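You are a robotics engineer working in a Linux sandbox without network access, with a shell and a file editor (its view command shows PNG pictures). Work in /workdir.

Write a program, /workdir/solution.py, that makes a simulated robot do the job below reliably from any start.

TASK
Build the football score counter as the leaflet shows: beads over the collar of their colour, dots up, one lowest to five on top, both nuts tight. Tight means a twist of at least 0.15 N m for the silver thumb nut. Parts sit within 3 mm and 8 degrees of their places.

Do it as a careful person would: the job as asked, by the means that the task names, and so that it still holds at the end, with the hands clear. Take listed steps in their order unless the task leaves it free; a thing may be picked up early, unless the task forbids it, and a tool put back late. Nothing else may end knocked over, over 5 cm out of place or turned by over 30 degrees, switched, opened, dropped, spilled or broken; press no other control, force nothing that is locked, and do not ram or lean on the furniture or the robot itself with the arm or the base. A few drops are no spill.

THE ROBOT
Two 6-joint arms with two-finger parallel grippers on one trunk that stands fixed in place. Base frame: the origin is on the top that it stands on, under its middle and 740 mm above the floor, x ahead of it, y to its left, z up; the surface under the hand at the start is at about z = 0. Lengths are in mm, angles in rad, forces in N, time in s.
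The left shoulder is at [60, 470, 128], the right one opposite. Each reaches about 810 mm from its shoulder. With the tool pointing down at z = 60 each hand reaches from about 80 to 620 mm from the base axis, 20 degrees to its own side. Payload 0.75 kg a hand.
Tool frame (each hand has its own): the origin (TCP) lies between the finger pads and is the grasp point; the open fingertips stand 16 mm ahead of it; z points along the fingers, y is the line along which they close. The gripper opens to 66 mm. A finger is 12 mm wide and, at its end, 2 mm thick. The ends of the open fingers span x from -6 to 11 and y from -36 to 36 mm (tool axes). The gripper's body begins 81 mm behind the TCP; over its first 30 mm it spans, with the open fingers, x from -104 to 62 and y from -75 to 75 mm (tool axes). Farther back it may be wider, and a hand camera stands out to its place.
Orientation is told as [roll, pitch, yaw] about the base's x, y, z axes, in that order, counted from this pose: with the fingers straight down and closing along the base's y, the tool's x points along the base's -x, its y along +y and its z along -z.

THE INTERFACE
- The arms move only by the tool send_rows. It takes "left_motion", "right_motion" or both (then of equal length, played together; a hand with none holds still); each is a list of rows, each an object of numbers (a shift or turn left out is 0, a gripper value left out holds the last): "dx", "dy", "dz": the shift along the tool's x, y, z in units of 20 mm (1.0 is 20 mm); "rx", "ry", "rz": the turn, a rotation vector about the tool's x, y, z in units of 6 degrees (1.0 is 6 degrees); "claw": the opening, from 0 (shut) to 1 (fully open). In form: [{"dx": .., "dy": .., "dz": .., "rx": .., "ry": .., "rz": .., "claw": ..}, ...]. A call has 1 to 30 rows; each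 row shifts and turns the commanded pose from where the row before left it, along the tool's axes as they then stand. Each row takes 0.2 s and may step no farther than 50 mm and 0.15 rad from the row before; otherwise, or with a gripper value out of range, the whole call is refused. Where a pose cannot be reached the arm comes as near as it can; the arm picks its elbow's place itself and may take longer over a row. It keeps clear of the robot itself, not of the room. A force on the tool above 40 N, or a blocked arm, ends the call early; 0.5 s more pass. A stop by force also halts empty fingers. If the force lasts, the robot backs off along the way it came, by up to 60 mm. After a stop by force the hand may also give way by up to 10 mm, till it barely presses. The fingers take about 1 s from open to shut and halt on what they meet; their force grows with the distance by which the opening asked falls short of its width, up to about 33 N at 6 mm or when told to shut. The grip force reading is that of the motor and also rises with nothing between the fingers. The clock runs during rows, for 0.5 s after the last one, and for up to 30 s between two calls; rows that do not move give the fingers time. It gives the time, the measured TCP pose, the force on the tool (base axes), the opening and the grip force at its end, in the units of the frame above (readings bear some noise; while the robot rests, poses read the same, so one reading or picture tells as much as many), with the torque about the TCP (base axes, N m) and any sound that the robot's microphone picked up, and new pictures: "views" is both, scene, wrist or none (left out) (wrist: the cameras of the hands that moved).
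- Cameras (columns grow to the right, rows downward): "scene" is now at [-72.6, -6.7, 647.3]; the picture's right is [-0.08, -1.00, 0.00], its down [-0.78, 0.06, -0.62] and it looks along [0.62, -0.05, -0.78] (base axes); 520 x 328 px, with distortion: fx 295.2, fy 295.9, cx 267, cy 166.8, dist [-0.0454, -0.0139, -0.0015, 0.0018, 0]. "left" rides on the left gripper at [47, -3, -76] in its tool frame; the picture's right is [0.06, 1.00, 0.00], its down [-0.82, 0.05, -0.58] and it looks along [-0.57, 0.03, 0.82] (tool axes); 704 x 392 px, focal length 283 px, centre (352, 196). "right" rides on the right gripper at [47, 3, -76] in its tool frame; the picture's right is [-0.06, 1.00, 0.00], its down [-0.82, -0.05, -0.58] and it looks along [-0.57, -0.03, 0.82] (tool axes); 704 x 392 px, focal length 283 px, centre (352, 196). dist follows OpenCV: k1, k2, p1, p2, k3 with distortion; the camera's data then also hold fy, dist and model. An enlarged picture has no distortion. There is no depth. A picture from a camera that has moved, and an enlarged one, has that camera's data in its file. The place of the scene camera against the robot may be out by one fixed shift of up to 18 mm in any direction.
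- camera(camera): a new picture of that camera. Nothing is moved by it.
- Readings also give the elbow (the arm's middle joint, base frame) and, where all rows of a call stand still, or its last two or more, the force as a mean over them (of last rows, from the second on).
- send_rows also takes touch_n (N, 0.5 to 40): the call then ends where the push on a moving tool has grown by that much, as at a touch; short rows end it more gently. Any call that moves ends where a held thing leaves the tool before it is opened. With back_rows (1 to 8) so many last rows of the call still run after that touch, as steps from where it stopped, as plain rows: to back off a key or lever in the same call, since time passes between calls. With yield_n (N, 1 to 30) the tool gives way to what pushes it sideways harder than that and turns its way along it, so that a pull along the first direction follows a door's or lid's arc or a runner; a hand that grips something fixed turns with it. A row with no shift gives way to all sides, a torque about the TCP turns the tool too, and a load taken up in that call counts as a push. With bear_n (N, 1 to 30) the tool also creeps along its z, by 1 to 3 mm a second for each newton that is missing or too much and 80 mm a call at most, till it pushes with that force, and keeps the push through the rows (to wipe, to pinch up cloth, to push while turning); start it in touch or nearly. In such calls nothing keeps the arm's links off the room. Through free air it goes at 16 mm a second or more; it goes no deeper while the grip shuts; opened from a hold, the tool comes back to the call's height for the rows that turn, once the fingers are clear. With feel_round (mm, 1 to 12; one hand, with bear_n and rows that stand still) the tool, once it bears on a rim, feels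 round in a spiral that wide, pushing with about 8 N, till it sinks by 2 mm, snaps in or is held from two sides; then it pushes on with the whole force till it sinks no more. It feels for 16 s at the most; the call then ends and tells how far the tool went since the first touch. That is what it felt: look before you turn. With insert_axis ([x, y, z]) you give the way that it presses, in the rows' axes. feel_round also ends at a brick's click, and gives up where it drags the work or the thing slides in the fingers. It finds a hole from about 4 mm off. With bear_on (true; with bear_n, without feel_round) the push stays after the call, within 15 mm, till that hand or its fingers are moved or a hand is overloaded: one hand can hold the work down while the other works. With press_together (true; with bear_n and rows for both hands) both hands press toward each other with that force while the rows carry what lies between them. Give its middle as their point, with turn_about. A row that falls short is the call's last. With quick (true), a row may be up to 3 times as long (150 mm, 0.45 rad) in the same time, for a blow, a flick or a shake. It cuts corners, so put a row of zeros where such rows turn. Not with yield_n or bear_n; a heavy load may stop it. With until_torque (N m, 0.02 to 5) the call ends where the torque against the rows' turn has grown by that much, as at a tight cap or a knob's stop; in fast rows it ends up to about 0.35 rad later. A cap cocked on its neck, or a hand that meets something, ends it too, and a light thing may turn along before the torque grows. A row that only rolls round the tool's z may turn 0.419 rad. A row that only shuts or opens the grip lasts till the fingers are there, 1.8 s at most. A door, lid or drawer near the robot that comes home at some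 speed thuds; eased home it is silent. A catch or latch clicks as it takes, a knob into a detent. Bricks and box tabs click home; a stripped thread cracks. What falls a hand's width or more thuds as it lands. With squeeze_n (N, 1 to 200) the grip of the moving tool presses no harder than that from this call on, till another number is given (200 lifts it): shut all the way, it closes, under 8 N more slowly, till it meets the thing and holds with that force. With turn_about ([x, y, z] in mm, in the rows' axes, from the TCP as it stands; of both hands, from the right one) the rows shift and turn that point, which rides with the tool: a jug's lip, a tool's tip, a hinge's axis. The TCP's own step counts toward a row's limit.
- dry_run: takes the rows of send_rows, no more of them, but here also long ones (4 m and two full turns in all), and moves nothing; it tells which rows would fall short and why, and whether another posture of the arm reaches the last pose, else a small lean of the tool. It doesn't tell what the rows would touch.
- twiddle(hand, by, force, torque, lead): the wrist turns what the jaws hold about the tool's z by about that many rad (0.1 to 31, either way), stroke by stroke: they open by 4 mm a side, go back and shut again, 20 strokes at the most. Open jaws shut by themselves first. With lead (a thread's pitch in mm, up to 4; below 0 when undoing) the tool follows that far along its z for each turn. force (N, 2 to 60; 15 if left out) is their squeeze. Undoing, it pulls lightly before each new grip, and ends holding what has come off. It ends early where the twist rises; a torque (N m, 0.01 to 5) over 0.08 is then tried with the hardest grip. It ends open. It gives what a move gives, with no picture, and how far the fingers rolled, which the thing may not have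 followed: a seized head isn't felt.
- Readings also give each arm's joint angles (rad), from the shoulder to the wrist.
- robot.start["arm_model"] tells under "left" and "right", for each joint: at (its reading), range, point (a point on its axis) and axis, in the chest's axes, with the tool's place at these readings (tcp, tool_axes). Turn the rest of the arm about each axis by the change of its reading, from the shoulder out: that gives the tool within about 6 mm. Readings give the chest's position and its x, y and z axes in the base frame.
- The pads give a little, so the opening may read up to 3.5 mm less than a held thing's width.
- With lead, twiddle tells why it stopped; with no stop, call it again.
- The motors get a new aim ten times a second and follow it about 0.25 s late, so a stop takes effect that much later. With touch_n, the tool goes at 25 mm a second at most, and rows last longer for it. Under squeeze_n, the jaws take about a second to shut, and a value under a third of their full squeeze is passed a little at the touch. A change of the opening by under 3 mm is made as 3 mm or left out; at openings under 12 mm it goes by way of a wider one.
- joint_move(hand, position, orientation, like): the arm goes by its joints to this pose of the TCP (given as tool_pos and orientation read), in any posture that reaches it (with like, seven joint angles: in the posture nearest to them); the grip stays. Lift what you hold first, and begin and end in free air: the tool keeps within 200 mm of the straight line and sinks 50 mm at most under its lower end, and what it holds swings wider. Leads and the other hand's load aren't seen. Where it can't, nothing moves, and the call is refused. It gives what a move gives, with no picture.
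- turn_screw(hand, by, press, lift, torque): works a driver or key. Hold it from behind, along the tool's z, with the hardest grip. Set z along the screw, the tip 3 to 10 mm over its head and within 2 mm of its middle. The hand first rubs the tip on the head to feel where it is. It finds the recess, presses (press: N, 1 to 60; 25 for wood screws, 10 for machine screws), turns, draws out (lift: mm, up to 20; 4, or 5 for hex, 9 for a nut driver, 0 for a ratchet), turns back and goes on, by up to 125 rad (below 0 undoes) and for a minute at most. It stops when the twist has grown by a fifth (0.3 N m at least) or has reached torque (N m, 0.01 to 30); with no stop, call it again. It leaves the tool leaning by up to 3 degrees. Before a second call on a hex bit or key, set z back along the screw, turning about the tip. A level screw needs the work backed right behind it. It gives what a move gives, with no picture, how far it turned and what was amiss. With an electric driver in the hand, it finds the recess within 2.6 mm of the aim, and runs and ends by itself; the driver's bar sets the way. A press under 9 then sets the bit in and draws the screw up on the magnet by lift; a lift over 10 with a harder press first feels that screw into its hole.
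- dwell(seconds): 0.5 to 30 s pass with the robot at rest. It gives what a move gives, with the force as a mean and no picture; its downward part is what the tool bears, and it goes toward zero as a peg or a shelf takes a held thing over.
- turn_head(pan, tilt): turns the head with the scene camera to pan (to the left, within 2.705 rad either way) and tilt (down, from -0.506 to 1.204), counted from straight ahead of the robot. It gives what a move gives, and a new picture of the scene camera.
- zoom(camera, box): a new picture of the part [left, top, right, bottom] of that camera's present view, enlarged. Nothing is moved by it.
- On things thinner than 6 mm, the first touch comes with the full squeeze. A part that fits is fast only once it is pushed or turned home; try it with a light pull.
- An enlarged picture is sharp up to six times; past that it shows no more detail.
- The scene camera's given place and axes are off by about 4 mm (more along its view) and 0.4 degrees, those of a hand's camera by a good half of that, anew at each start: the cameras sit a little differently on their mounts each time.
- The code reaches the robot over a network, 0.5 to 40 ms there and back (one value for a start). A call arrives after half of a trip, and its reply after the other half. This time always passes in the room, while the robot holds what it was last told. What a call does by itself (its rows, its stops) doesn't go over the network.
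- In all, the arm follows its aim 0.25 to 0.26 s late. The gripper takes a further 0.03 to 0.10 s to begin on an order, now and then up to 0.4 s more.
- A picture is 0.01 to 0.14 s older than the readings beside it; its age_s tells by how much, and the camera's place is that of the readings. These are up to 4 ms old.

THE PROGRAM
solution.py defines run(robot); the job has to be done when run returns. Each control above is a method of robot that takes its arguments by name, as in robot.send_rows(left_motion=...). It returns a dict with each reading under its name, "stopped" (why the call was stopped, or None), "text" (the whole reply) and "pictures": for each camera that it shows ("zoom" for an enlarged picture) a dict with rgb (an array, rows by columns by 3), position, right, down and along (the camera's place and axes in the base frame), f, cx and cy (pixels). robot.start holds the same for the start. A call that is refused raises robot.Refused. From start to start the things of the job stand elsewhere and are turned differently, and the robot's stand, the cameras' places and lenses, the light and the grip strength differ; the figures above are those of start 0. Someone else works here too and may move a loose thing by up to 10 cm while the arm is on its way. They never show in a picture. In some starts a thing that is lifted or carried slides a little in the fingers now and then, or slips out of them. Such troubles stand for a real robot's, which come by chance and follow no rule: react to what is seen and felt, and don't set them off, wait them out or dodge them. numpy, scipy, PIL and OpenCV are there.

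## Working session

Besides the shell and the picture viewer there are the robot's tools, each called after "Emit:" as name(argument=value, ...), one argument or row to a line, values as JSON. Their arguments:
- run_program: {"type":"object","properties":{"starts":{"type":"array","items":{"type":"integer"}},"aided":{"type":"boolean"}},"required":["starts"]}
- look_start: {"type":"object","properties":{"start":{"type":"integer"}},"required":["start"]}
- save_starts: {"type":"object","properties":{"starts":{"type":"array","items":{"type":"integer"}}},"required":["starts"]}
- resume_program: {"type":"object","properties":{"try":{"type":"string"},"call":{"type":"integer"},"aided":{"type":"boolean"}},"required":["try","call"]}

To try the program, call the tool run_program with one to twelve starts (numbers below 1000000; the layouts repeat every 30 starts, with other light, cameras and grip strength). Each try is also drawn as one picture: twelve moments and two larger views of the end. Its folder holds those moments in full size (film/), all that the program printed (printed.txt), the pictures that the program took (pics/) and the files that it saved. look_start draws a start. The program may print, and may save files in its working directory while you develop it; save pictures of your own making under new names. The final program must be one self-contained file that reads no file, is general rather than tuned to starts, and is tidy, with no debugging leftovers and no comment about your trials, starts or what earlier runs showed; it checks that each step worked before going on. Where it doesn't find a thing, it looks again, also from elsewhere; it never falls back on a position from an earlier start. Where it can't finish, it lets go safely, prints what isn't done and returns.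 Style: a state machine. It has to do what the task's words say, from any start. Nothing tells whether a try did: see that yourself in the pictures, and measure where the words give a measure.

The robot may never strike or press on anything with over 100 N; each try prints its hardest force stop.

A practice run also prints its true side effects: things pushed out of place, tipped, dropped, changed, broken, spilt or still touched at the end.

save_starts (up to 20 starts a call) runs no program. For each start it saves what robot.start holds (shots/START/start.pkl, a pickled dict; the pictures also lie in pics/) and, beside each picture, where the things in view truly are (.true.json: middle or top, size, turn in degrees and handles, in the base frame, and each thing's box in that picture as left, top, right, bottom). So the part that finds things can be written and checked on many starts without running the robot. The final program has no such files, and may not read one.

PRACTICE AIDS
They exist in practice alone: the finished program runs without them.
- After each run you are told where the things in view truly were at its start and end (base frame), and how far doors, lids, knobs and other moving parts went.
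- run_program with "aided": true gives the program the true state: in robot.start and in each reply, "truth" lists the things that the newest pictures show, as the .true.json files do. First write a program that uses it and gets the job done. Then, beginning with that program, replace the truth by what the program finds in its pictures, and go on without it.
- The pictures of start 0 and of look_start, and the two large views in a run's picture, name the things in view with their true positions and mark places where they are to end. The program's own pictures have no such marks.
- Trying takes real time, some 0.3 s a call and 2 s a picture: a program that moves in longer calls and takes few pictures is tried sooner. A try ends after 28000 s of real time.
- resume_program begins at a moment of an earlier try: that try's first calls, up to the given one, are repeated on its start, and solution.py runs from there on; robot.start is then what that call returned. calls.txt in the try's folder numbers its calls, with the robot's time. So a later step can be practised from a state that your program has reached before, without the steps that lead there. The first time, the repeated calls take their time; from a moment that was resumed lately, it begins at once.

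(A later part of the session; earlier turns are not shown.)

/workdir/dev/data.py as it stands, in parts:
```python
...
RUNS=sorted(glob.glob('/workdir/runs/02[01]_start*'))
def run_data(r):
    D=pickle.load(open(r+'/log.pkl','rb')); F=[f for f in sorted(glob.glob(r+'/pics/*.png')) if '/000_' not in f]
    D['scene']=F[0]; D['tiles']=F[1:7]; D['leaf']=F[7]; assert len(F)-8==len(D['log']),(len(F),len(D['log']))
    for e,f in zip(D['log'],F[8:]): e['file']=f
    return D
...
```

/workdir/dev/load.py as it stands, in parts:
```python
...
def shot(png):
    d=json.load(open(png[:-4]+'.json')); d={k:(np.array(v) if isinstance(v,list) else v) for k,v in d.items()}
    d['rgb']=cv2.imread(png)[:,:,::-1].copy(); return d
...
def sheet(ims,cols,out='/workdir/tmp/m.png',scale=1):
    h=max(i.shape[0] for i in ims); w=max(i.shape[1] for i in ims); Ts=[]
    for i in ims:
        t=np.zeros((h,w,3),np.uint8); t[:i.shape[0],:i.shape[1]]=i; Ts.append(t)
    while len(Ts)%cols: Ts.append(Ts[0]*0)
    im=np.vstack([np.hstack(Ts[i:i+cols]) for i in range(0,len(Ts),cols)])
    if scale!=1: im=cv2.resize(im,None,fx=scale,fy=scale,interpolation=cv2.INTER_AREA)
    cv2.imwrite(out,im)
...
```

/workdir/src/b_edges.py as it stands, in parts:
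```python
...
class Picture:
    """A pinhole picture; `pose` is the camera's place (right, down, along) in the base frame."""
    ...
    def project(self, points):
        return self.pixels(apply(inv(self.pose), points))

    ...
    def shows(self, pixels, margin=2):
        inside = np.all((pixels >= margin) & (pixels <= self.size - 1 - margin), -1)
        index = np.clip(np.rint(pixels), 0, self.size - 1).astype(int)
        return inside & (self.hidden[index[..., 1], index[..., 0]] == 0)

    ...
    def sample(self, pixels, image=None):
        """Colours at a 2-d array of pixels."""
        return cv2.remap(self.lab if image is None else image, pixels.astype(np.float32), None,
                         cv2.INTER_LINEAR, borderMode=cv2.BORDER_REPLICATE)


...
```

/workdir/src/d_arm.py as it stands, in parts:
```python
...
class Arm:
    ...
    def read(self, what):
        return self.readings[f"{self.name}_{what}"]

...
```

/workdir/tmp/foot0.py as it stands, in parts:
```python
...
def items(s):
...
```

```bash
cd /workdir && cat dev/common.py dev/exp4.py dev/exp5.py dev/exp6.py dev/load.py dev/data.py tmp/views.py tmp/s1.py tmp/mont.py; ls runs shots | head -120
```

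```text
import pickle,os,time
np.set_printoptions(precision=1,suppress=True,linewidth=190)
NUM=['one','two','three','four','five']
def F(m): return np.r_[m[:3],m[3:]/RAD]
class Dev:
    def __init__(s,robot):
        s.robot=robot; s.rd={k:v for k,v in robot.start.items() if k!='pictures'}
        s.arms=[Arm(robot,h,s.rd) for h in('left','right')]; s.T={}; s.room=Room(s.arms); s.see(robot.start)
    def see(s,r):
        for t in r.get('truth',[]):
            if 'yaw' not in t: t=dict(t,yaw=0,tilt=0,size=[200,200,40])
            s.T[t['name']+('L' if 'nut' in t['name'] and t['centre'][1]>0 else '')]=t
    def fill(s):
        R=s.room
        for n,t in s.T.items():
            c=np.array(t['centre']); W=pose(spin(2,t['yaw']*RAD),c)
            if 'foot' in n and 'ball' not in n: R.foot=s.true_foot=standing(c[0],c[1],t['yaw']*RAD)
            elif 'leaflet' in n: R.others.append(Block(W@pose(spin(0,-27*RAD),[0,-96+67+18,133-10-133]),[210,20,155]))
            elif 'board' in n: R.boards.append(Block(pose(W[:3,:3],[c[0],c[1],4]),[110,95,4]))
            elif 'number' in n: R.parts.append(Part(n.split()[0],W,NUM.index(n.split()[2])+1)); R.parts[-1].tilt=t['tilt']
            elif 'nut' in n or 'end bar' in n: R.parts.append(Part('nut' if 'nut' in n else 'bar',W)); R.parts[-1].tilt=t['tilt']
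            else: R.others.append(Block(W,np.array(t['size'])/2))
    def park(s,arm,first=False):
        q=arm.linkage.posture(pose(TOOL_DOWN,[280,430*np.sign(arm.linkage.shoulder[1]),250]))
        travel(arm,q,[post((300,0),300,0,185)] if first else s.room.blocks(arm),20)
    def begin(s):
        for a in s.arms: s.park(a,True)
        r=s.robot.turn_head(pan=0,tilt=1.0); s.see(r); s.scene=r['pictures']['scene']; s.fill()
    def calibrate(s,arms=None):
        S=[]; R=s.room
        for arm in arms or s.arms:
            B=R.blocks(arm)
            for q in varied(view_postures(arm,R.foot[:3,3]+70*UP,B,(260,)),5):
                try: travel(arm,q,B,28)
                except Trouble as e: print(e); continue
                pic=arm.look(); fit=fit_foot(pic,aim_at_collars(pic,R.foot),[20,20,20,.05,.05,.1])
                if fit.found()[0]<.45: print('poor',fit.found()); continue
                S.append(Sighting(arm,pic,fit)); R.foot,off=solve_faults(s.arms,S,R.foot)
            s.park(arm)
        print('cal',off,round(s.rd['time_s']))
        M=R.foot@inv(s.true_foot)
        for p in R.parts+R.boards+R.others: p.pose=M@p.pose
        sc=Picture(s.scene)
        for p in R.parts:
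            if p.tilt:
                pic=s.zoom(p.centre,10); p.pose=pose(p.locate(pic,p.pose,24,np.pi if p.kind not in RODS else .9).pose[:3,:3],p.centre)
                if p.kind=='bar' and p.pose[2,2]<0: p.pose=p.pose@pose(spin(0,np.pi))
    def zoom(s,at,span):
        return Picture(s.robot.zoom(camera='scene',box=zoom_box(s.scene,apply(inv(shot_pose(s.scene)),at),span))['pictures']['zoom'])
    def choose(s,part,colour,arms,leans):
        best=(np.inf,)
        for arm in arms:
            for lean in leans:
                fc=fitting_costs(s.room,arm,part,colour,plain_hold(part,lean*RAD,10))[1].min()
                if not np.isfinite(fc): continue
                for depth in (9,11,13):
                    H=plain_hold(part,lean*RAD,depth); X=round_about(part,part.pose,H); c=grasp_costs(s.room,arm,part,X)+fc+abs(lean)*.1+(depth-9)*.7
                    if c.min()<best[0]: best=(c.min(),arm,lean,depth,X[c.argmin()])
        if len(best)==1: raise Trouble('no grasp')
        return best[1:]
    def pick(s,part,arm,lean,depth,X,**sq):
        R=s.room; H=plain_hold(part,lean*RAD,depth)
        travel(arm,arm.linkage.posture(moved(X,-HOVER*X[:3,2])),R.blocks(arm),20,part.width+SPARE)
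        fit=part.locate(arm.look(part.centre,60 if part.round else 140),part.pose,12,.4)
        if fit.quality()<.4: raise Trouble('not there %.2f'%fit.quality())
        part.pose=fit.pose
        XX=round_about(part,part.pose,H,360); X=XX[np.argmax([np.trace(x[:3,:3].T@X[:3,:3]) for x in XX])]
        arm.glide(moved(X,-12*X[:3,2])); m0=gap(arm.tool,moved(X,-12*X[:3,2]))
        arm.glide(X,30); m1=gap(arm.tool,X)
        arm.grip(0,**sq); m2=gap(arm.tool,X); op=arm.opening
        arm.hold=inv(arm.tool)@part.pose; arm.part=part; R.parts.remove(part)
        r=arm.glide(moved(arm.tool,LIFT*UP))
        print(f'{part} {arm.name} lean {lean} d{depth} q{fit.quality():.2f} miss',m0[:3],m1[:3],m2[:3],f'open {op:.1f} {arm.opening:.1f} f{arm.read("grasp_force"):.0f}',r or '')
        if arm.opening<part.width-5: raise Trouble('missed')
        s.in_hand(arm)
    def in_hand(s,arm):
        part=arm.part; g=arm.tool@arm.hold; pic=arm.look(g[:3,3],55) if part.round else arm.look()
        fit=part.locate(pic,g,7,.35); H=inv(pic.tool)@fit.pose
        print('  hold',H[:3,3],'moved',H[:3,3]-arm.hold[:3,3],'axis',H[:2,2]/RAD,'q%.2f'%fit.quality()); arm.hold=H
    def sight(s,arm,colours,near):
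        R=s.room; Q=sight_postures(R,arm,colours,near); travel(arm,Q[0],R.blocks(arm),20)
        if arm.part: s.in_hand(arm)
        pic=arm.look()
        if arm.part: arm.cover(pic,True)
        fit=fit_foot(pic,R.foot,[4,4,1,.004,.004,.04],tuple(R.stacks.values()),R.barred)
        d=[apply(fit.pose,RODS[c]+ROD_TOP*UP)-R.rod(c,ROD_TOP) for c in colours]
        print('  foot',*d,'sup',[(round(a,2),b) for a,b in(fit.found('tip'),fit.found('box','collar'))])
        tip=np.mean([RODS[c] for c in colours],0)+ROD_TOP*UP
        f=standing(0,0,yaw_of(fit.pose)); R.foot=shifted(f,(apply(fit.pose,tip)-apply(f,tip))*[1,1,0])
    def over(s,arm,colour,cols=None):
        R=s.room; part=arm.part
        X,c,low=fitting_costs(R,arm,part,colour,arm.hold); k=c.argmin(); X0=X[k]
        if not np.isfinite(c[k]): raise Trouble('no fit pose')
        s.sight(arm,cols or [colour],arm.linkage.posture(X0))
        XX=round_about(part,seat(R,part,colour,ROD_TOP),arm.hold,360)
        return XX[np.argmax([np.trace(x[:3,:3].T@X0[:3,:3]) for x in XX])],low[k]
    def where(s,arm,colour):
        """underside of the held part against the rod, by the readings"""
        p=apply(arm.tool@arm.hold,-arm.part.half[2]*UP); return p-seat(s.room,arm.part,colour,-arm.part.half[2])[:3,3]
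def bead(d,colour,n,release,arms,leans=(0,12,-12,24,-24,36),bias=0):
    R=d.room; part=[p for p in R.parts if p.kind==colour and p.dots==n][0]
    arm,lean,depth,X=d.choose(part,colour,arms,leans); d.pick(part,arm,lean,depth,X)
    X,low=d.over(arm,colour); log=[]; X=moved(X,[bias,0,0]); low=max(low,release)
    at=lambda z:moved(X,UP*(z-ROD_TOP))
    arm.glide(at(ROD_TOP+12)); log.append(d.where(arm,colour))
    for z in(172,150,low):
        r=arm.glide(at(z),25 if z>140 else 40); log.append(d.where(arm,colour))
        if r: print(r)
        if log[-1][2]>z+6: print('STALL',arm.read('wrist_force')); break
    print('  down',*log)
    arm.grip(part.width+9); arm.part=None; R.stacks[colour]+=1
    arm.glide(at(ROD_TOP+14)); d.park(arm); d.zoom(R.foot[:3,3]+90*UP,200); print('  t',round(d.rd['time_s']))
def run(robot):
    d=Dev(robot); d.begin(); d.calibrate(); s=int(os.getcwd().split('start')[-1])
    rel={62:145,63:120,64:0,65:0}[s]
    for n in(1,2):
        for c in RODS:
            try: bead(d,c,n,rel,d.arms,bias=1.5*(s==65)*n)
            except Trouble as e: print('TROUBLE',c,n,e); return
def bar(d):
    R=d.room; part=[p for p in R.parts if p.kind=='bar'][0]
    arm,lean,depth,X=d.choose(part,'red',d.arms,(0,15,-15,30)); d.pick(part,arm,lean,depth,X)
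    X,low=d.over(arm,'red',list(RODS)); log=[]
    at=lambda z:moved(X,UP*(z-ROD_TOP))
    arm.glide(at(ROD_TOP+12)); log.append(d.where(arm,'red'))
    arm.settle(at(ROD_TOP+3),arm.hold[:3,3]); log.append(d.where(arm,'red')); print('  settle',TRIES[-1],F(gap(arm.tool,at(ROD_TOP+3))))
    for z in(178,SHOULDER-1):
        r=arm.glide(at(z),20); log.append(d.where(arm,'red'))
        if r: print(r)
        if log[-1][2]>z+6: print('STALL',arm.read('wrist_force')); break
    print('  down',*log); arm.look()
    arm.grip(part.width+12); arm.part=None; R.barred=True; arm.look()
    arm.glide(at(ROD_TOP+25)); d.park(arm); d.zoom(R.foot[:3,3]+90*UP,200); print('  t',round(d.rd['time_s']))
def nut(d,tq):
    R=d.room; best=None
    for part in[p for p in R.parts if p.kind=='nut' and p.tilt<10]:
        for colour in RODS:
            if colour in R.nuts: continue
            try: best=best or (part,colour,d.choose(part,colour,d.arms,(0,)))
            except Trouble: pass
    if not best: raise Trouble('no nut')
    part,colour,(arm,lean,depth,X)=best; d.pick(part,arm,lean,depth,X)
    X,low=d.over(arm,colour); log=[]
    at=lambda z:moved(X,UP*(z-ROD_TOP))
    arm.glide(at(ROD_TOP+12)); log.append(d.where(arm,colour))
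    arm.settle(at(ROD_TOP+2),apply(arm.hold,-9.5*UP)); log.append(d.where(arm,colour))
    r=arm.glide(at(ROD_TOP-4),10); log.append(d.where(arm,colour)); print('  down',*log,TRIES[-1],arm.read('wrist_force'),arm.posture)
    arm.look((arm.tool@arm.hold)[:3,3],70)
    for k in range(5):
        r=arm.note(d.robot.twiddle(hand=arm.name,by=20 if k else 6.3,lead=1.0,torque=tq)); arm.synced=False
        lines=[l for l in r['text'].splitlines() if not l.startswith(('left_','right_','chest','head','time'))]
        print('  TW',round(r['time_s']),d.where(arm,colour),'J6 %.2f open %.1f'%(arm.posture[5],arm.opening),' | '.join(lines)[:400])
        arm.look((arm.tool@arm.hold)[:3,3],70)
        if 'twist' in r['text']: break
    arm.part=None; R.nuts.append(colour); arm.glide(moved(arm.tool,35*UP)); d.park(arm); d.zoom(R.foot[:3,3]+90*UP,200)
def run(robot):
    d=Dev(robot); d.begin(); d.calibrate(); s=int(os.getcwd().split('start')[-1])
    try:
        bar(d); nut(d,.25)
    except Trouble as e: print('TROUBLE',e); return
def run(robot):
    first=dict(robot.start); base=pickle.load(open('/workdir/shots/4/start.pkl','rb'))
    rd={k:v for k,v in first.items() if k!='pictures'}
    r=robot.camera(camera='right'); st=dict(base); st.update(rd); st['pictures']=r['pictures']
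    class P:
        start=st
        def __getattr__(s,k): return getattr(robot,k)
    arm=Arm(P(),'right',rd)
    def rows(n,**k): return [dict(k) for _ in range(n)]
    def send(R,**o):
        r=robot.send_rows(right_motion=R,**o); arm.note(r); return r
    def look(tag):
        T=robot.camera(camera='scene').get('truth',[])+robot.camera(camera='right').get('truth',[]); ft=[t for t in T if t['name']=='score counter foot'][0]
        N=[t for t in T if 'nut' in t['name'] and t['centre'][2]>100]
        print(tag,'J6 %.3f'%(arm.posture[5]-q6),'d',arm.tool[:3,3]-X[:3,3],'tq',arm.read('torque')[2],'F',arm.read('wrist_force')[2],'op',arm.opening,ft.get('yaw'),N[-1]['yaw'])
    def roll(a,step=.4,**o):
        n=int(np.ceil(abs(a)/step)); return send(rows(n,rz=a/n/(6*RAD)),**o)
    X=arm.tool; q6=arm.posture[5]; look('0')
    for k in range(8): roll(.04,.02); look('free %d'%k)
    send(rows(4,dz=.2)); look('press'); send(rows(2,dz=.2)); look('press')
    for k in range(12): roll(.04,.02); look('p %d'%k)
    send([{'claw':45/66},{}]); look('end')
import glob,json,pickle,os,sys,cv2,numpy as np
PIXEL_SHIFT=0.5
for _f in sorted(glob.glob('/workdir/src/*.py')): exec(compile(open(_f).read(),_f,'exec'))
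def shot(png):
    d=json.load(open(png[:-4]+'.json')); d={k:(np.array(v) if isinstance(v,list) else v) for k,v in d.items()}
    d['rgb']=cv2.imread(png)[:,:,::-1].copy(); return d
def draw(pic,fit,scale=1,im=None):
    if im is None: im=cv2.resize(pic.rgb[:,:,::-1].copy(),None,fx=scale,fy=scale,interpolation=cv2.INTER_CUBIC)
    px=pic.project(apply(fit.pose,fit.edges.points))
    for p,s in zip(px,fit.support):
        if abs(p).max()>5000: continue
        c=(128,128,128) if not np.isfinite(s) else (0,255,255) if s>.35 else (255,0,255)
        cv2.circle(im,tuple(np.rint(((p+.5)*scale-.5)*16).astype(int)),12,c,-1,cv2.LINE_AA,4)
    return im
def sheet(ims,cols,out='/workdir/tmp/m.png',scale=1):
    h=max(i.shape[0] for i in ims); w=max(i.shape[1] for i in ims); Ts=[]
    for i in ims:
        t=np.zeros((h,w,3),np.uint8); t[:i.shape[0],:i.shape[1]]=i; Ts.append(t)
    while len(Ts)%cols: Ts.append(Ts[0]*0)
    im=np.vstack([np.hstack(Ts[i:i+cols]) for i in range(0,len(Ts),cols)])
    if scale!=1: im=cv2.resize(im,None,fx=scale,fy=scale,interpolation=cv2.INTER_AREA)
    cv2.imwrite(out,im)
def label(im,t,y=14):
    cv2.putText(im,t,(3,y),0,0.45,(0,0,0),3); cv2.putText(im,t,(3,y),0,0.45,(255,255,255),1); return im
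np.set_printoptions(precision=2,suppress=True,linewidth=170)
exec(open('/workdir/dev/load.py').read())
RUNS=sorted(glob.glob('/workdir/runs/02[01]_start*'))
def run_data(r):
    D=pickle.load(open(r+'/log.pkl','rb')); F=[f for f in sorted(glob.glob(r+'/pics/*.png')) if '/000_' not in f]
    D['scene']=F[0]; D['tiles']=F[1:7]; D['leaf']=F[7]; assert len(F)-8==len(D['log']),(len(F),len(D['log']))
    for e,f in zip(D['log'],F[8:]): e['file']=f
    return D
def close(e):
    p=Picture(shot(e['file'])); p.pose=e['pose']; p.tool=e['tool']
    for side in(-1,1): p.hide(apply(inv(p.pose)@p.tool,finger_points(66,80,2.)*[1,side,1]),p.f/140)
    return p
exec(open('/workdir/dev/load.py').read())
class R: pass
def truth(s):
    T={}
    for c in ('scene','left','right'):
        for t in json.load(open(f'/workdir/shots/{s}/pics/000_{c}.true.json'))['things']: T[(t['name'],tuple(t['centre']))]=t
    return list(T.values())
def fake(s):
    r=R(); r.start=pickle.load(open(f'/workdir/shots/{s}/start.pkl','rb')); rd=dict(r.start); return [Arm(r,h,rd) for h in('left','right')]
if __name__=='__main__':
  for s in range(30):
    for t in truth(s):
        if 'leaflet' in t['name']: print(s,t['centre'],t['size'],t['yaw'],t['tilt'],t['foot_top_z'])
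  print({t['name'] for s in range(30) for t in truth(s)})
exec(open('/workdir/dev/data.py').read())
X,Y=np.meshgrid(np.arange(640,-60,-1.5),np.arange(660,-660,-1.5),indexing='ij')
ims=[]
for r in RUNS[:6]:
    D=run_data(r); P=np.dstack([X,Y,0*X+8]); lab=np.zeros(X.shape+(3,),np.float32)
    for f in [D['scene']]+D['tiles']:
        pic=Picture(shot(f)); px=pic.project(P); ok=pic.shows(px); lab[ok]=pic.sample(px)[ok]
    ims.append((cv2.cvtColor(lab,cv2.COLOR_Lab2BGR)*255).astype(np.uint8))
    T=D['T']; 
    def at(p): return np.median(lab[int((640-p[0])/1.5)-3:,int((660-p[1])/1.5)-3:][:7,:7].reshape(-1,3),0)
    print(r[-7:],'cloth',at([130,0]),at([130,200]),at([450,-330]),'wood',at(np.array(T['blue bead board']['centre'])+[-30,20,0]),'leaf',at([600,0]))
sheet(ims,2,scale=.9)
import sys, cv2, numpy as np
# usage: mont.py out cols scale files...
out,cols,sc=sys.argv[1],int(sys.argv[2]),float(sys.argv[3])
ims=[cv2.imread(f) for f in sys.argv[4:]]
h=max(i.shape[0] for i in ims); w=max(i.shape[1] for i in ims)
T=[]
for f,i in zip(sys.argv[4:],ims):
    t=np.zeros((h,w,3),np.uint8); t[:i.shape[0],:i.shape[1]]=i
    t=cv2.resize(t,None,fx=sc,fy=sc,interpolation=cv2.INTER_AREA if sc<1 else cv2.INTER_CUBIC)
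    cv2.putText(t,f.split('/')[-1][:-4],(3,12),0,0.4,(0,255,255),1); T.append(t)
while len(T)%cols: T.append(T[0]*0)
cv2.imwrite(out,np.vstack([np.hstack(T[i:i+cols]) for i in range(0,len(T),cols)]))
runs:
002_start1
004_start0
005_start0
006_start0
007_start0
008_start0
008_start12
008_start2
008_start7
009_start18
010_start19
010_start23
011_start11
012_start11
012_start12
013_start11
013_start12
014_start11
015_start11
016_start11
017_start0
017_start23
018_start0
019_start11
020_start0
020_start23
021_start31
021_start33
021_start37
021_start39
021_start44
021_start47
021_start51
021_start59
022_start62
022_start63
022_start64
022_start65
023_start63
023_start64
023_start65
024_start64
025_start64
026_start64

shots:
0
1
10
11
12
13
14
15
16
17
18
19
2
20
21
22
23
24
25
26
27
28
29
3
30
31
32
33
34
35
36
37
38
39
4
5
6
7
8
9
```

View /workdir/start0/pics/000_scene.png

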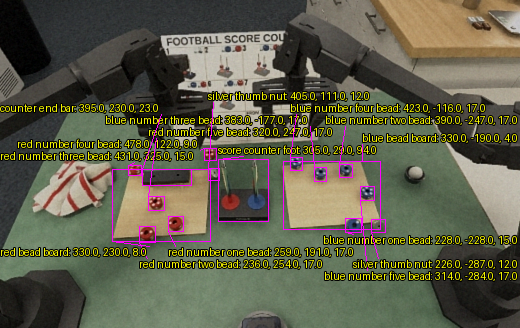

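```bash
cd /workdir && sed -i "s/,'wood',at(np.array(T\['blue bead board'\]\['centre'\])+\[-30,20,0\])//" tmp/s1.py && python tmp/s1.py; python - <<'E'
exec(open('/workdir/dev/data.py').read())
D=run_data(RUNS[0]); print(D.keys()); 
for k,v in D['T'].items(): print(k,v if 'ball' in k or 'five' in k or 'towel' in k else '')
print([ (e.get('tag'),e.get('name')) for e in D['log']])
print(shot(D['tiles'][0])['rgb'].shape, {k:v for k,v in shot(D['tiles'][0]).items() if k!='rgb'})
E
```

```text
_start0 cloth [ 46.62 -11.71  10.94] [ 47.72 -10.78  10.81] [ 45.26 -11.79  11.26] leaf [70.11 -0.26 10.11]
start23 cloth [50.52 -9.67 13.19] [50.1  -7.71 12.96] [ 58.02 -11.06  15.14] leaf [88.71  2.75 15.15]
start31 cloth [ 58.01 -14.78  11.54] [ 60.3  -13.65  10.89] [ 56.81 -13.68  10.73] leaf [78.71  0.39  7.26]
start33 cloth [ 60.07 -14.37  10.77] [ 62.08 -12.94  10.09] [ 59.24 -13.29  10.55] leaf [93.1   1.31  7.72]
start37 cloth [ 51.52 -14.59   9.99] [ 51.47 -14.42  10.01] [ 44.93 -11.6    7.6 ] leaf [58.34  0.66  9.51]
start39 cloth [ 51.5  -12.08  11.81] [ 51.12 -12.05  11.5 ] [ 48.42 -11.03  11.16] leaf [82.48  0.98 11.58]
dict_keys(['log', 'T', 'foot', 'faults', 'start', 'scene', 'tiles', 'leaf'])
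score counter foot 
red number one bead 
red number two bead 
red number three bead 
red number four bead 
red number five bead {'name': 'red number five bead', 'centre': [320.0, 247.0, 17.0], 'size': [32.0, 32.0, 18.0], 'yaw': -31.0, 'tilt': 0, 'foot_top_z': [8.0, 26.0]}
blue number one bead 
blue number two bead 
blue number three bead 
blue number four bead 
blue number five bead {'name': 'blue number five bead', 'centre': [314.0, -284.0, 17.0], 'size': [32.0, 32.0, 18.0], 'yaw': -127.0, 'tilt': 0, 'foot_top_z': [8.0, 26.0]}
counter end bar 
silver thumb nutL 
silver thumb nut 
red bead board 
blue bead board 
table football ball {'name': 'table football ball', 'centre': [364.0, -431.0, 22.0], 'size': [34.0, 34.0, 34.0], 'yaw': 125.0, 'tilt': 0, 'foot_top_z': [5.0, 39.0]}
small ball dish {'name': 'small ball dish', 'centre': [364.0, -431.0, 10.0], 'size': [52.0, 52.0, 20.0], 'yaw': -55.0, 'tilt': 0, 'foot_top_z': [0.0, 20.0]}
[(None, 'score counter foot'), (None, 'red number one bead'), (None, 'red number two bead'), (None, 'red number three bead'), (None, 'red number four bead'), (None, 'red number five bead'), (None, 'blue number one bead'), (None, 'blue number two bead'), (None, 'blue number three bead'), (None, 'blue number four bead'), (None, 'blue number five bead'), (None, 'counter end bar'), (None, 'silver thumb nutL'), (None, 'silver thumb nut'), (None, 'table football ball'), (None, None), (None, None), (None, None), (None, None), (None, None), (None, None), (None, None), (None, 'red number two bead'), (None, 'red number one bead'), (None, 'red number five bead'), (None, 'counter end bar'), (None, 'red number three bead'), (None, 'red number four bead'), (None, 'silver thumb nutL'), (None, 'blue number five bead'), (None, 'blue number two bead'), (None, 'blue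 number three bead'), (None, 'blue number four bead'), (None, 'blue number one bead'), (None, 'silver thumb nut')]
(327, 520, 3) {'position': array([-79.9,  -0.1, 638.7]), 'right': array([-0., -1.,  0.]), 'down': array([-0.84,  0.  , -0.54]), 'along': array([ 0.54, -0.  , -0.84]), 'f': 841.5, 'cx': 658.9, 'cy': 183.8, 'age_s': 0.016}
```

View /workdir/tmp/m.png

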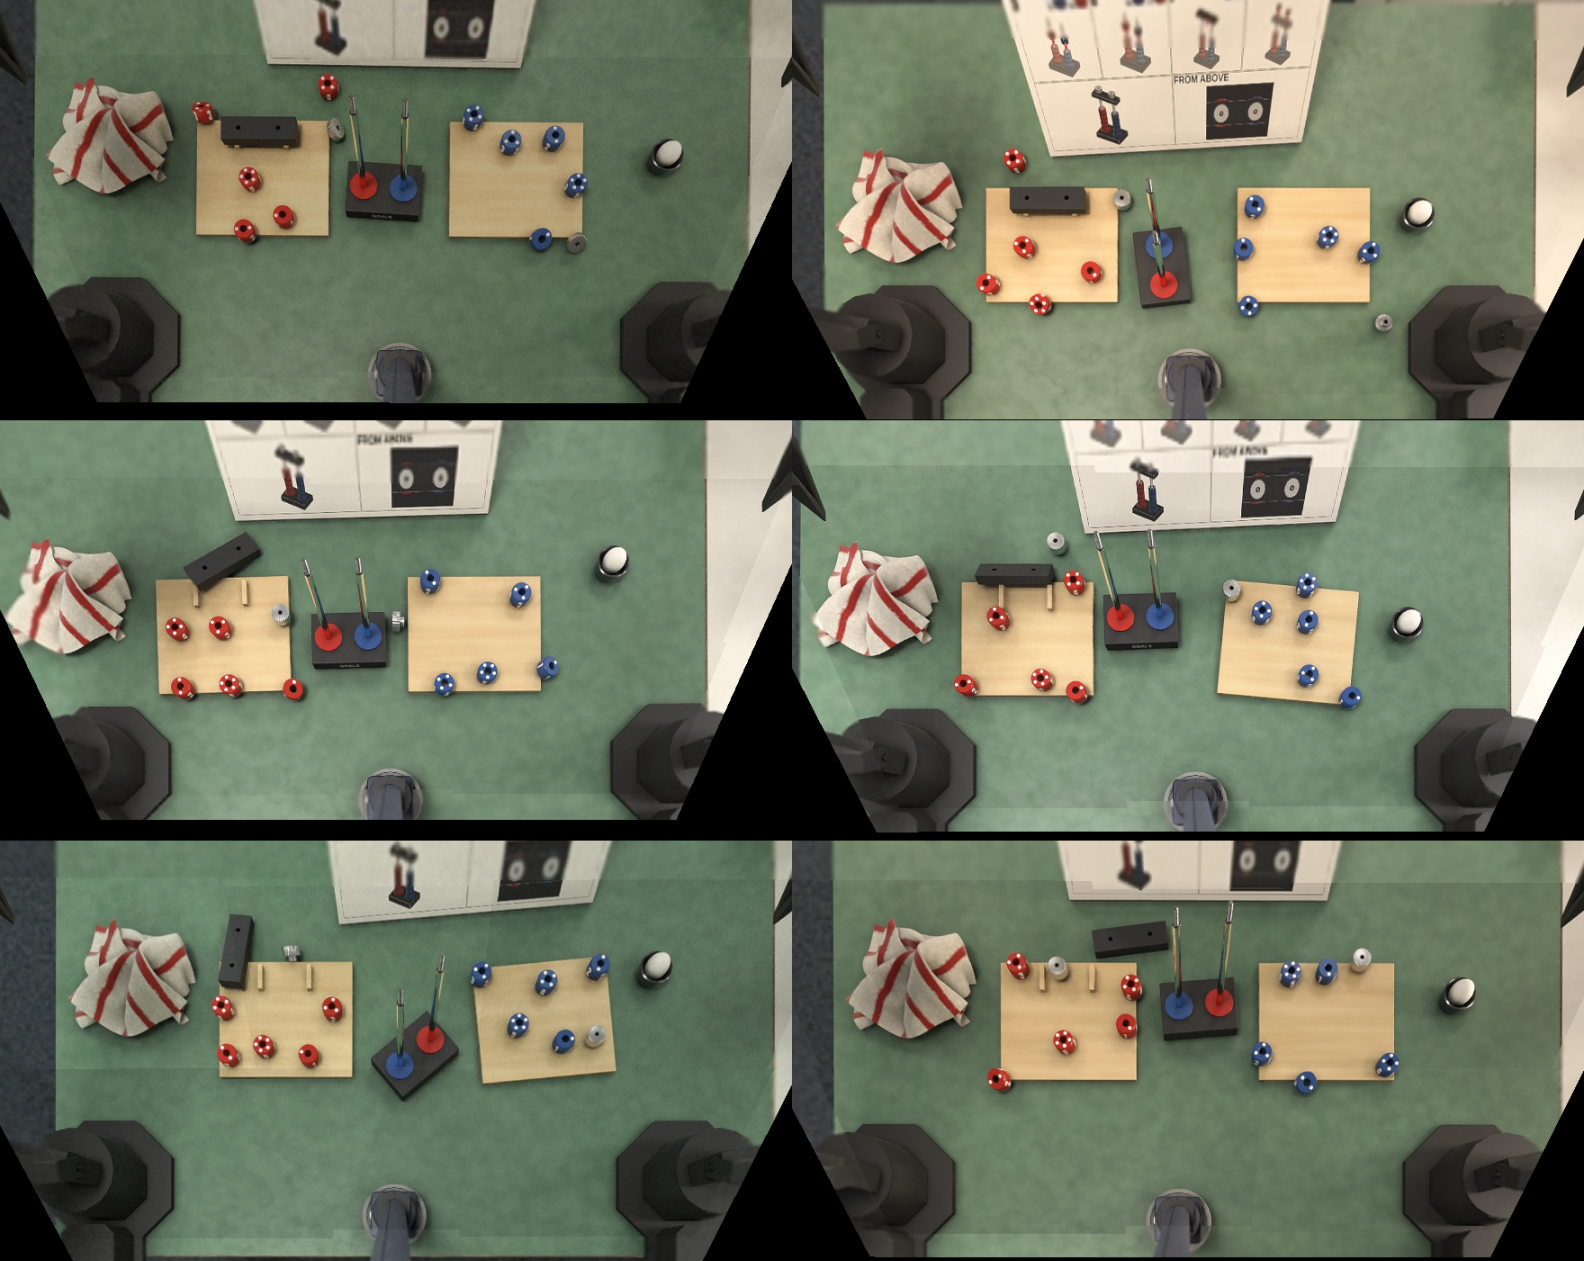

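```bash
cd /workdir && cat > tmp/s2.py <<'E'
exec(open('/workdir/dev/data.py').read())
X,Y=np.meshgrid(np.arange(620,20,-1.5),np.arange(640,-640,-1.5),indexing='ij')
ims=[]
for r in RUNS:
    D=run_data(r); P=np.dstack([X,Y,0*X+8]); rgb=np.zeros(X.shape+(3,),np.float32)
    for f in [D['scene']]+D['tiles']:
        pic=Picture(shot(f)); px=pic.project(P); ok=pic.shows(px); rgb[ok]=pic.sample(px,pic.rgb.astype(np.float32))[ok]
    lg=np.log(cv2.GaussianBlur(rgb,(0,0),1.0)+8)
    F=np.dstack([lg[...,0]-lg[...,1],lg[...,2]-lg[...,1],lg[...,1]])
    mid=(X>80)&(X<500)&(abs(Y)<450)
    g=F[mid]; g=g[g[:,0]<np.percentile(g[:,0],40)]; c=np.median(g,0); F-=c
    w=F[mid]; w=w[(w[:,0]>.25)&(w[:,0]<.6)&(w[:,1]<-.05)&(w[:,2]>0)]
    print(r[-7:],'cloth',c,'sd',g.std(0),'wood',np.median(w,0),w.std(0))
    im=np.dstack([F[...,2]*80+128,F[...,1]*400+128,F[...,0]*400+64]).clip(0,255).astype(np.uint8)
    ims.append(im[60:360,100:760])
sheet(ims[:8],2,scale=1.1)
E
python tmp/s2.py
```

```text
_start0 cloth [-0.18 -0.24  4.73] sd [0.02 0.1  0.14] wood [ 0.31 -0.07  0.38] [0.02 0.01 0.09]
start23 cloth [-0.12 -0.24  4.95] sd [0.02 0.09 0.12] wood [ 0.3  -0.07  0.41] [0.02 0.01 0.08]
start31 cloth [-0.19 -0.19  4.94] sd [0.02 0.1  0.12] wood [ 0.33 -0.08  0.4 ] [0.02 0.01 0.11]
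start33 cloth [-0.18 -0.19  4.98] sd [0.02 0.1  0.13] wood [ 0.32 -0.08  0.38] [0.02 0.01 0.11]
start37 cloth [-0.23 -0.2   4.84] sd [0.02 0.1  0.13] wood [ 0.34 -0.08  0.36] [0.02 0.02 0.09]
start39 cloth [-0.16 -0.22  4.85] sd [0.02 0.1  0.14] wood [ 0.32 -0.09  0.36] [0.01 0.02 0.09]
start44 cloth [-0.16 -0.21  4.78] sd [0.02 0.09 0.14] wood [ 0.33 -0.09  0.41] [0.01 0.02 0.11]
start47 cloth [-0.22 -0.15  4.84] sd [0.02 0.1  0.14] wood [ 0.33 -0.08  0.4 ] [0.01 0.01 0.11]
start51 cloth [-0.17 -0.2   4.95] sd [0.02 0.09 0.14] wood [ 0.32 -0.07  0.37] [0.02 0.01 0.08]
start59 cloth [-0.24 -0.12  4.92] sd [0.02 0.09 0.14] wood [ 0.34 -0.08  0.4 ] [0.02 0.01 0.1 ]
```

View /workdir/tmp/m.png

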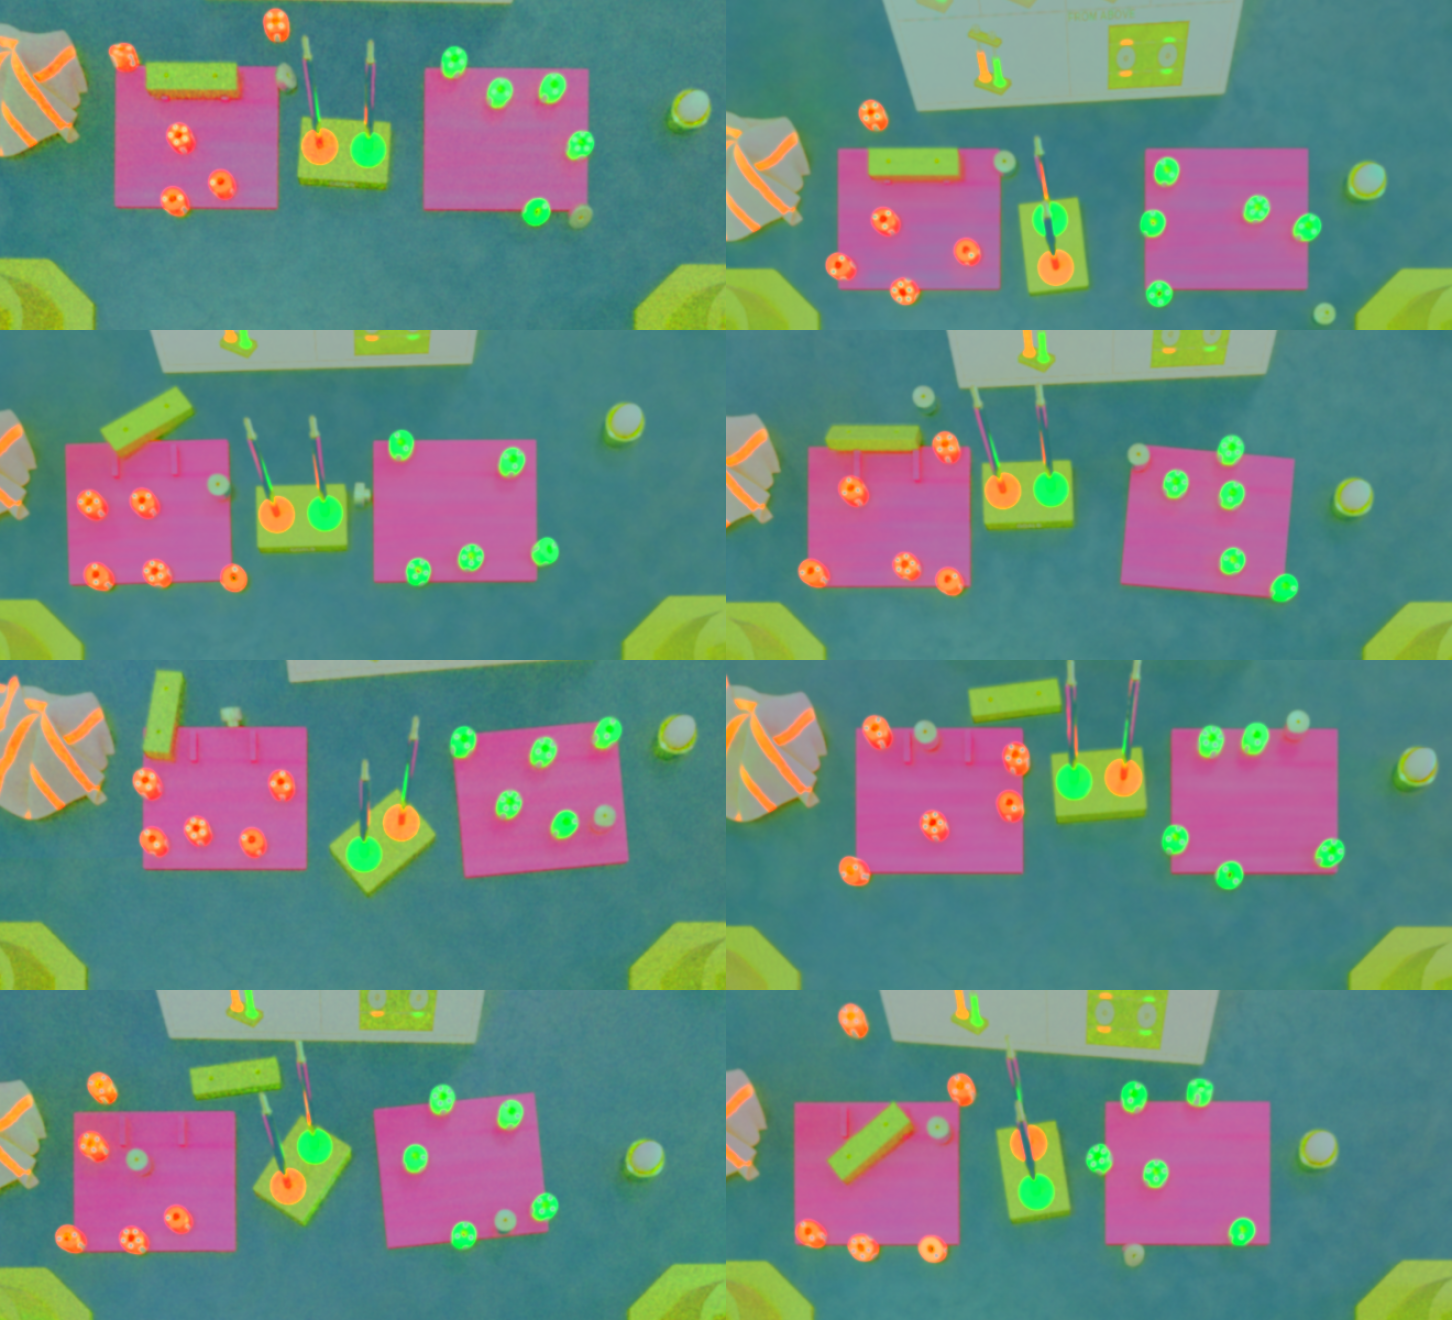

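```bash
cd /workdir
python - <<'E'
exec(open('/workdir/dev/load.py').read())
F=[]
for r in sorted(glob.glob('/workdir/runs/02[23]_*')):
    L=[f for f in sorted(glob.glob(r+'/pics/*zoom*.png')) if json.load(open(f[:-4]+'.json'))['position'][2]>550 and json.load(open(f[:-4]+'.json'))['f']<1700]
    print(r[-11:],[f.split('/')[-1] for f in L]); F+=L
sheet([cv2.imread(f)[:,130:390] for f in F],7,scale=.85)
E
```

```text
022_start62 ['037_zoom.png', '038_zoom.png', '039_zoom.png']
022_start63 ['037_zoom.png', '063_zoom.png', '085_zoom.png', '108_zoom.png', '129_zoom.png']
022_start64 ['036_zoom.png', '037_zoom.png', '038_zoom.png', '063_zoom.png', '086_zoom.png', '109_zoom.png', '130_zoom.png']
022_start65 ['036_zoom.png', '037_zoom.png', '038_zoom.png', '061_zoom.png', '084_zoom.png', '104_zoom.png', '124_zoom.png']
023_start63 ['037_zoom.png']
023_start64 ['035_zoom.png', '036_zoom.png', '037_zoom.png', '067_zoom.png']
023_start65 ['036_zoom.png', '037_zoom.png', '038_zoom.png']
```

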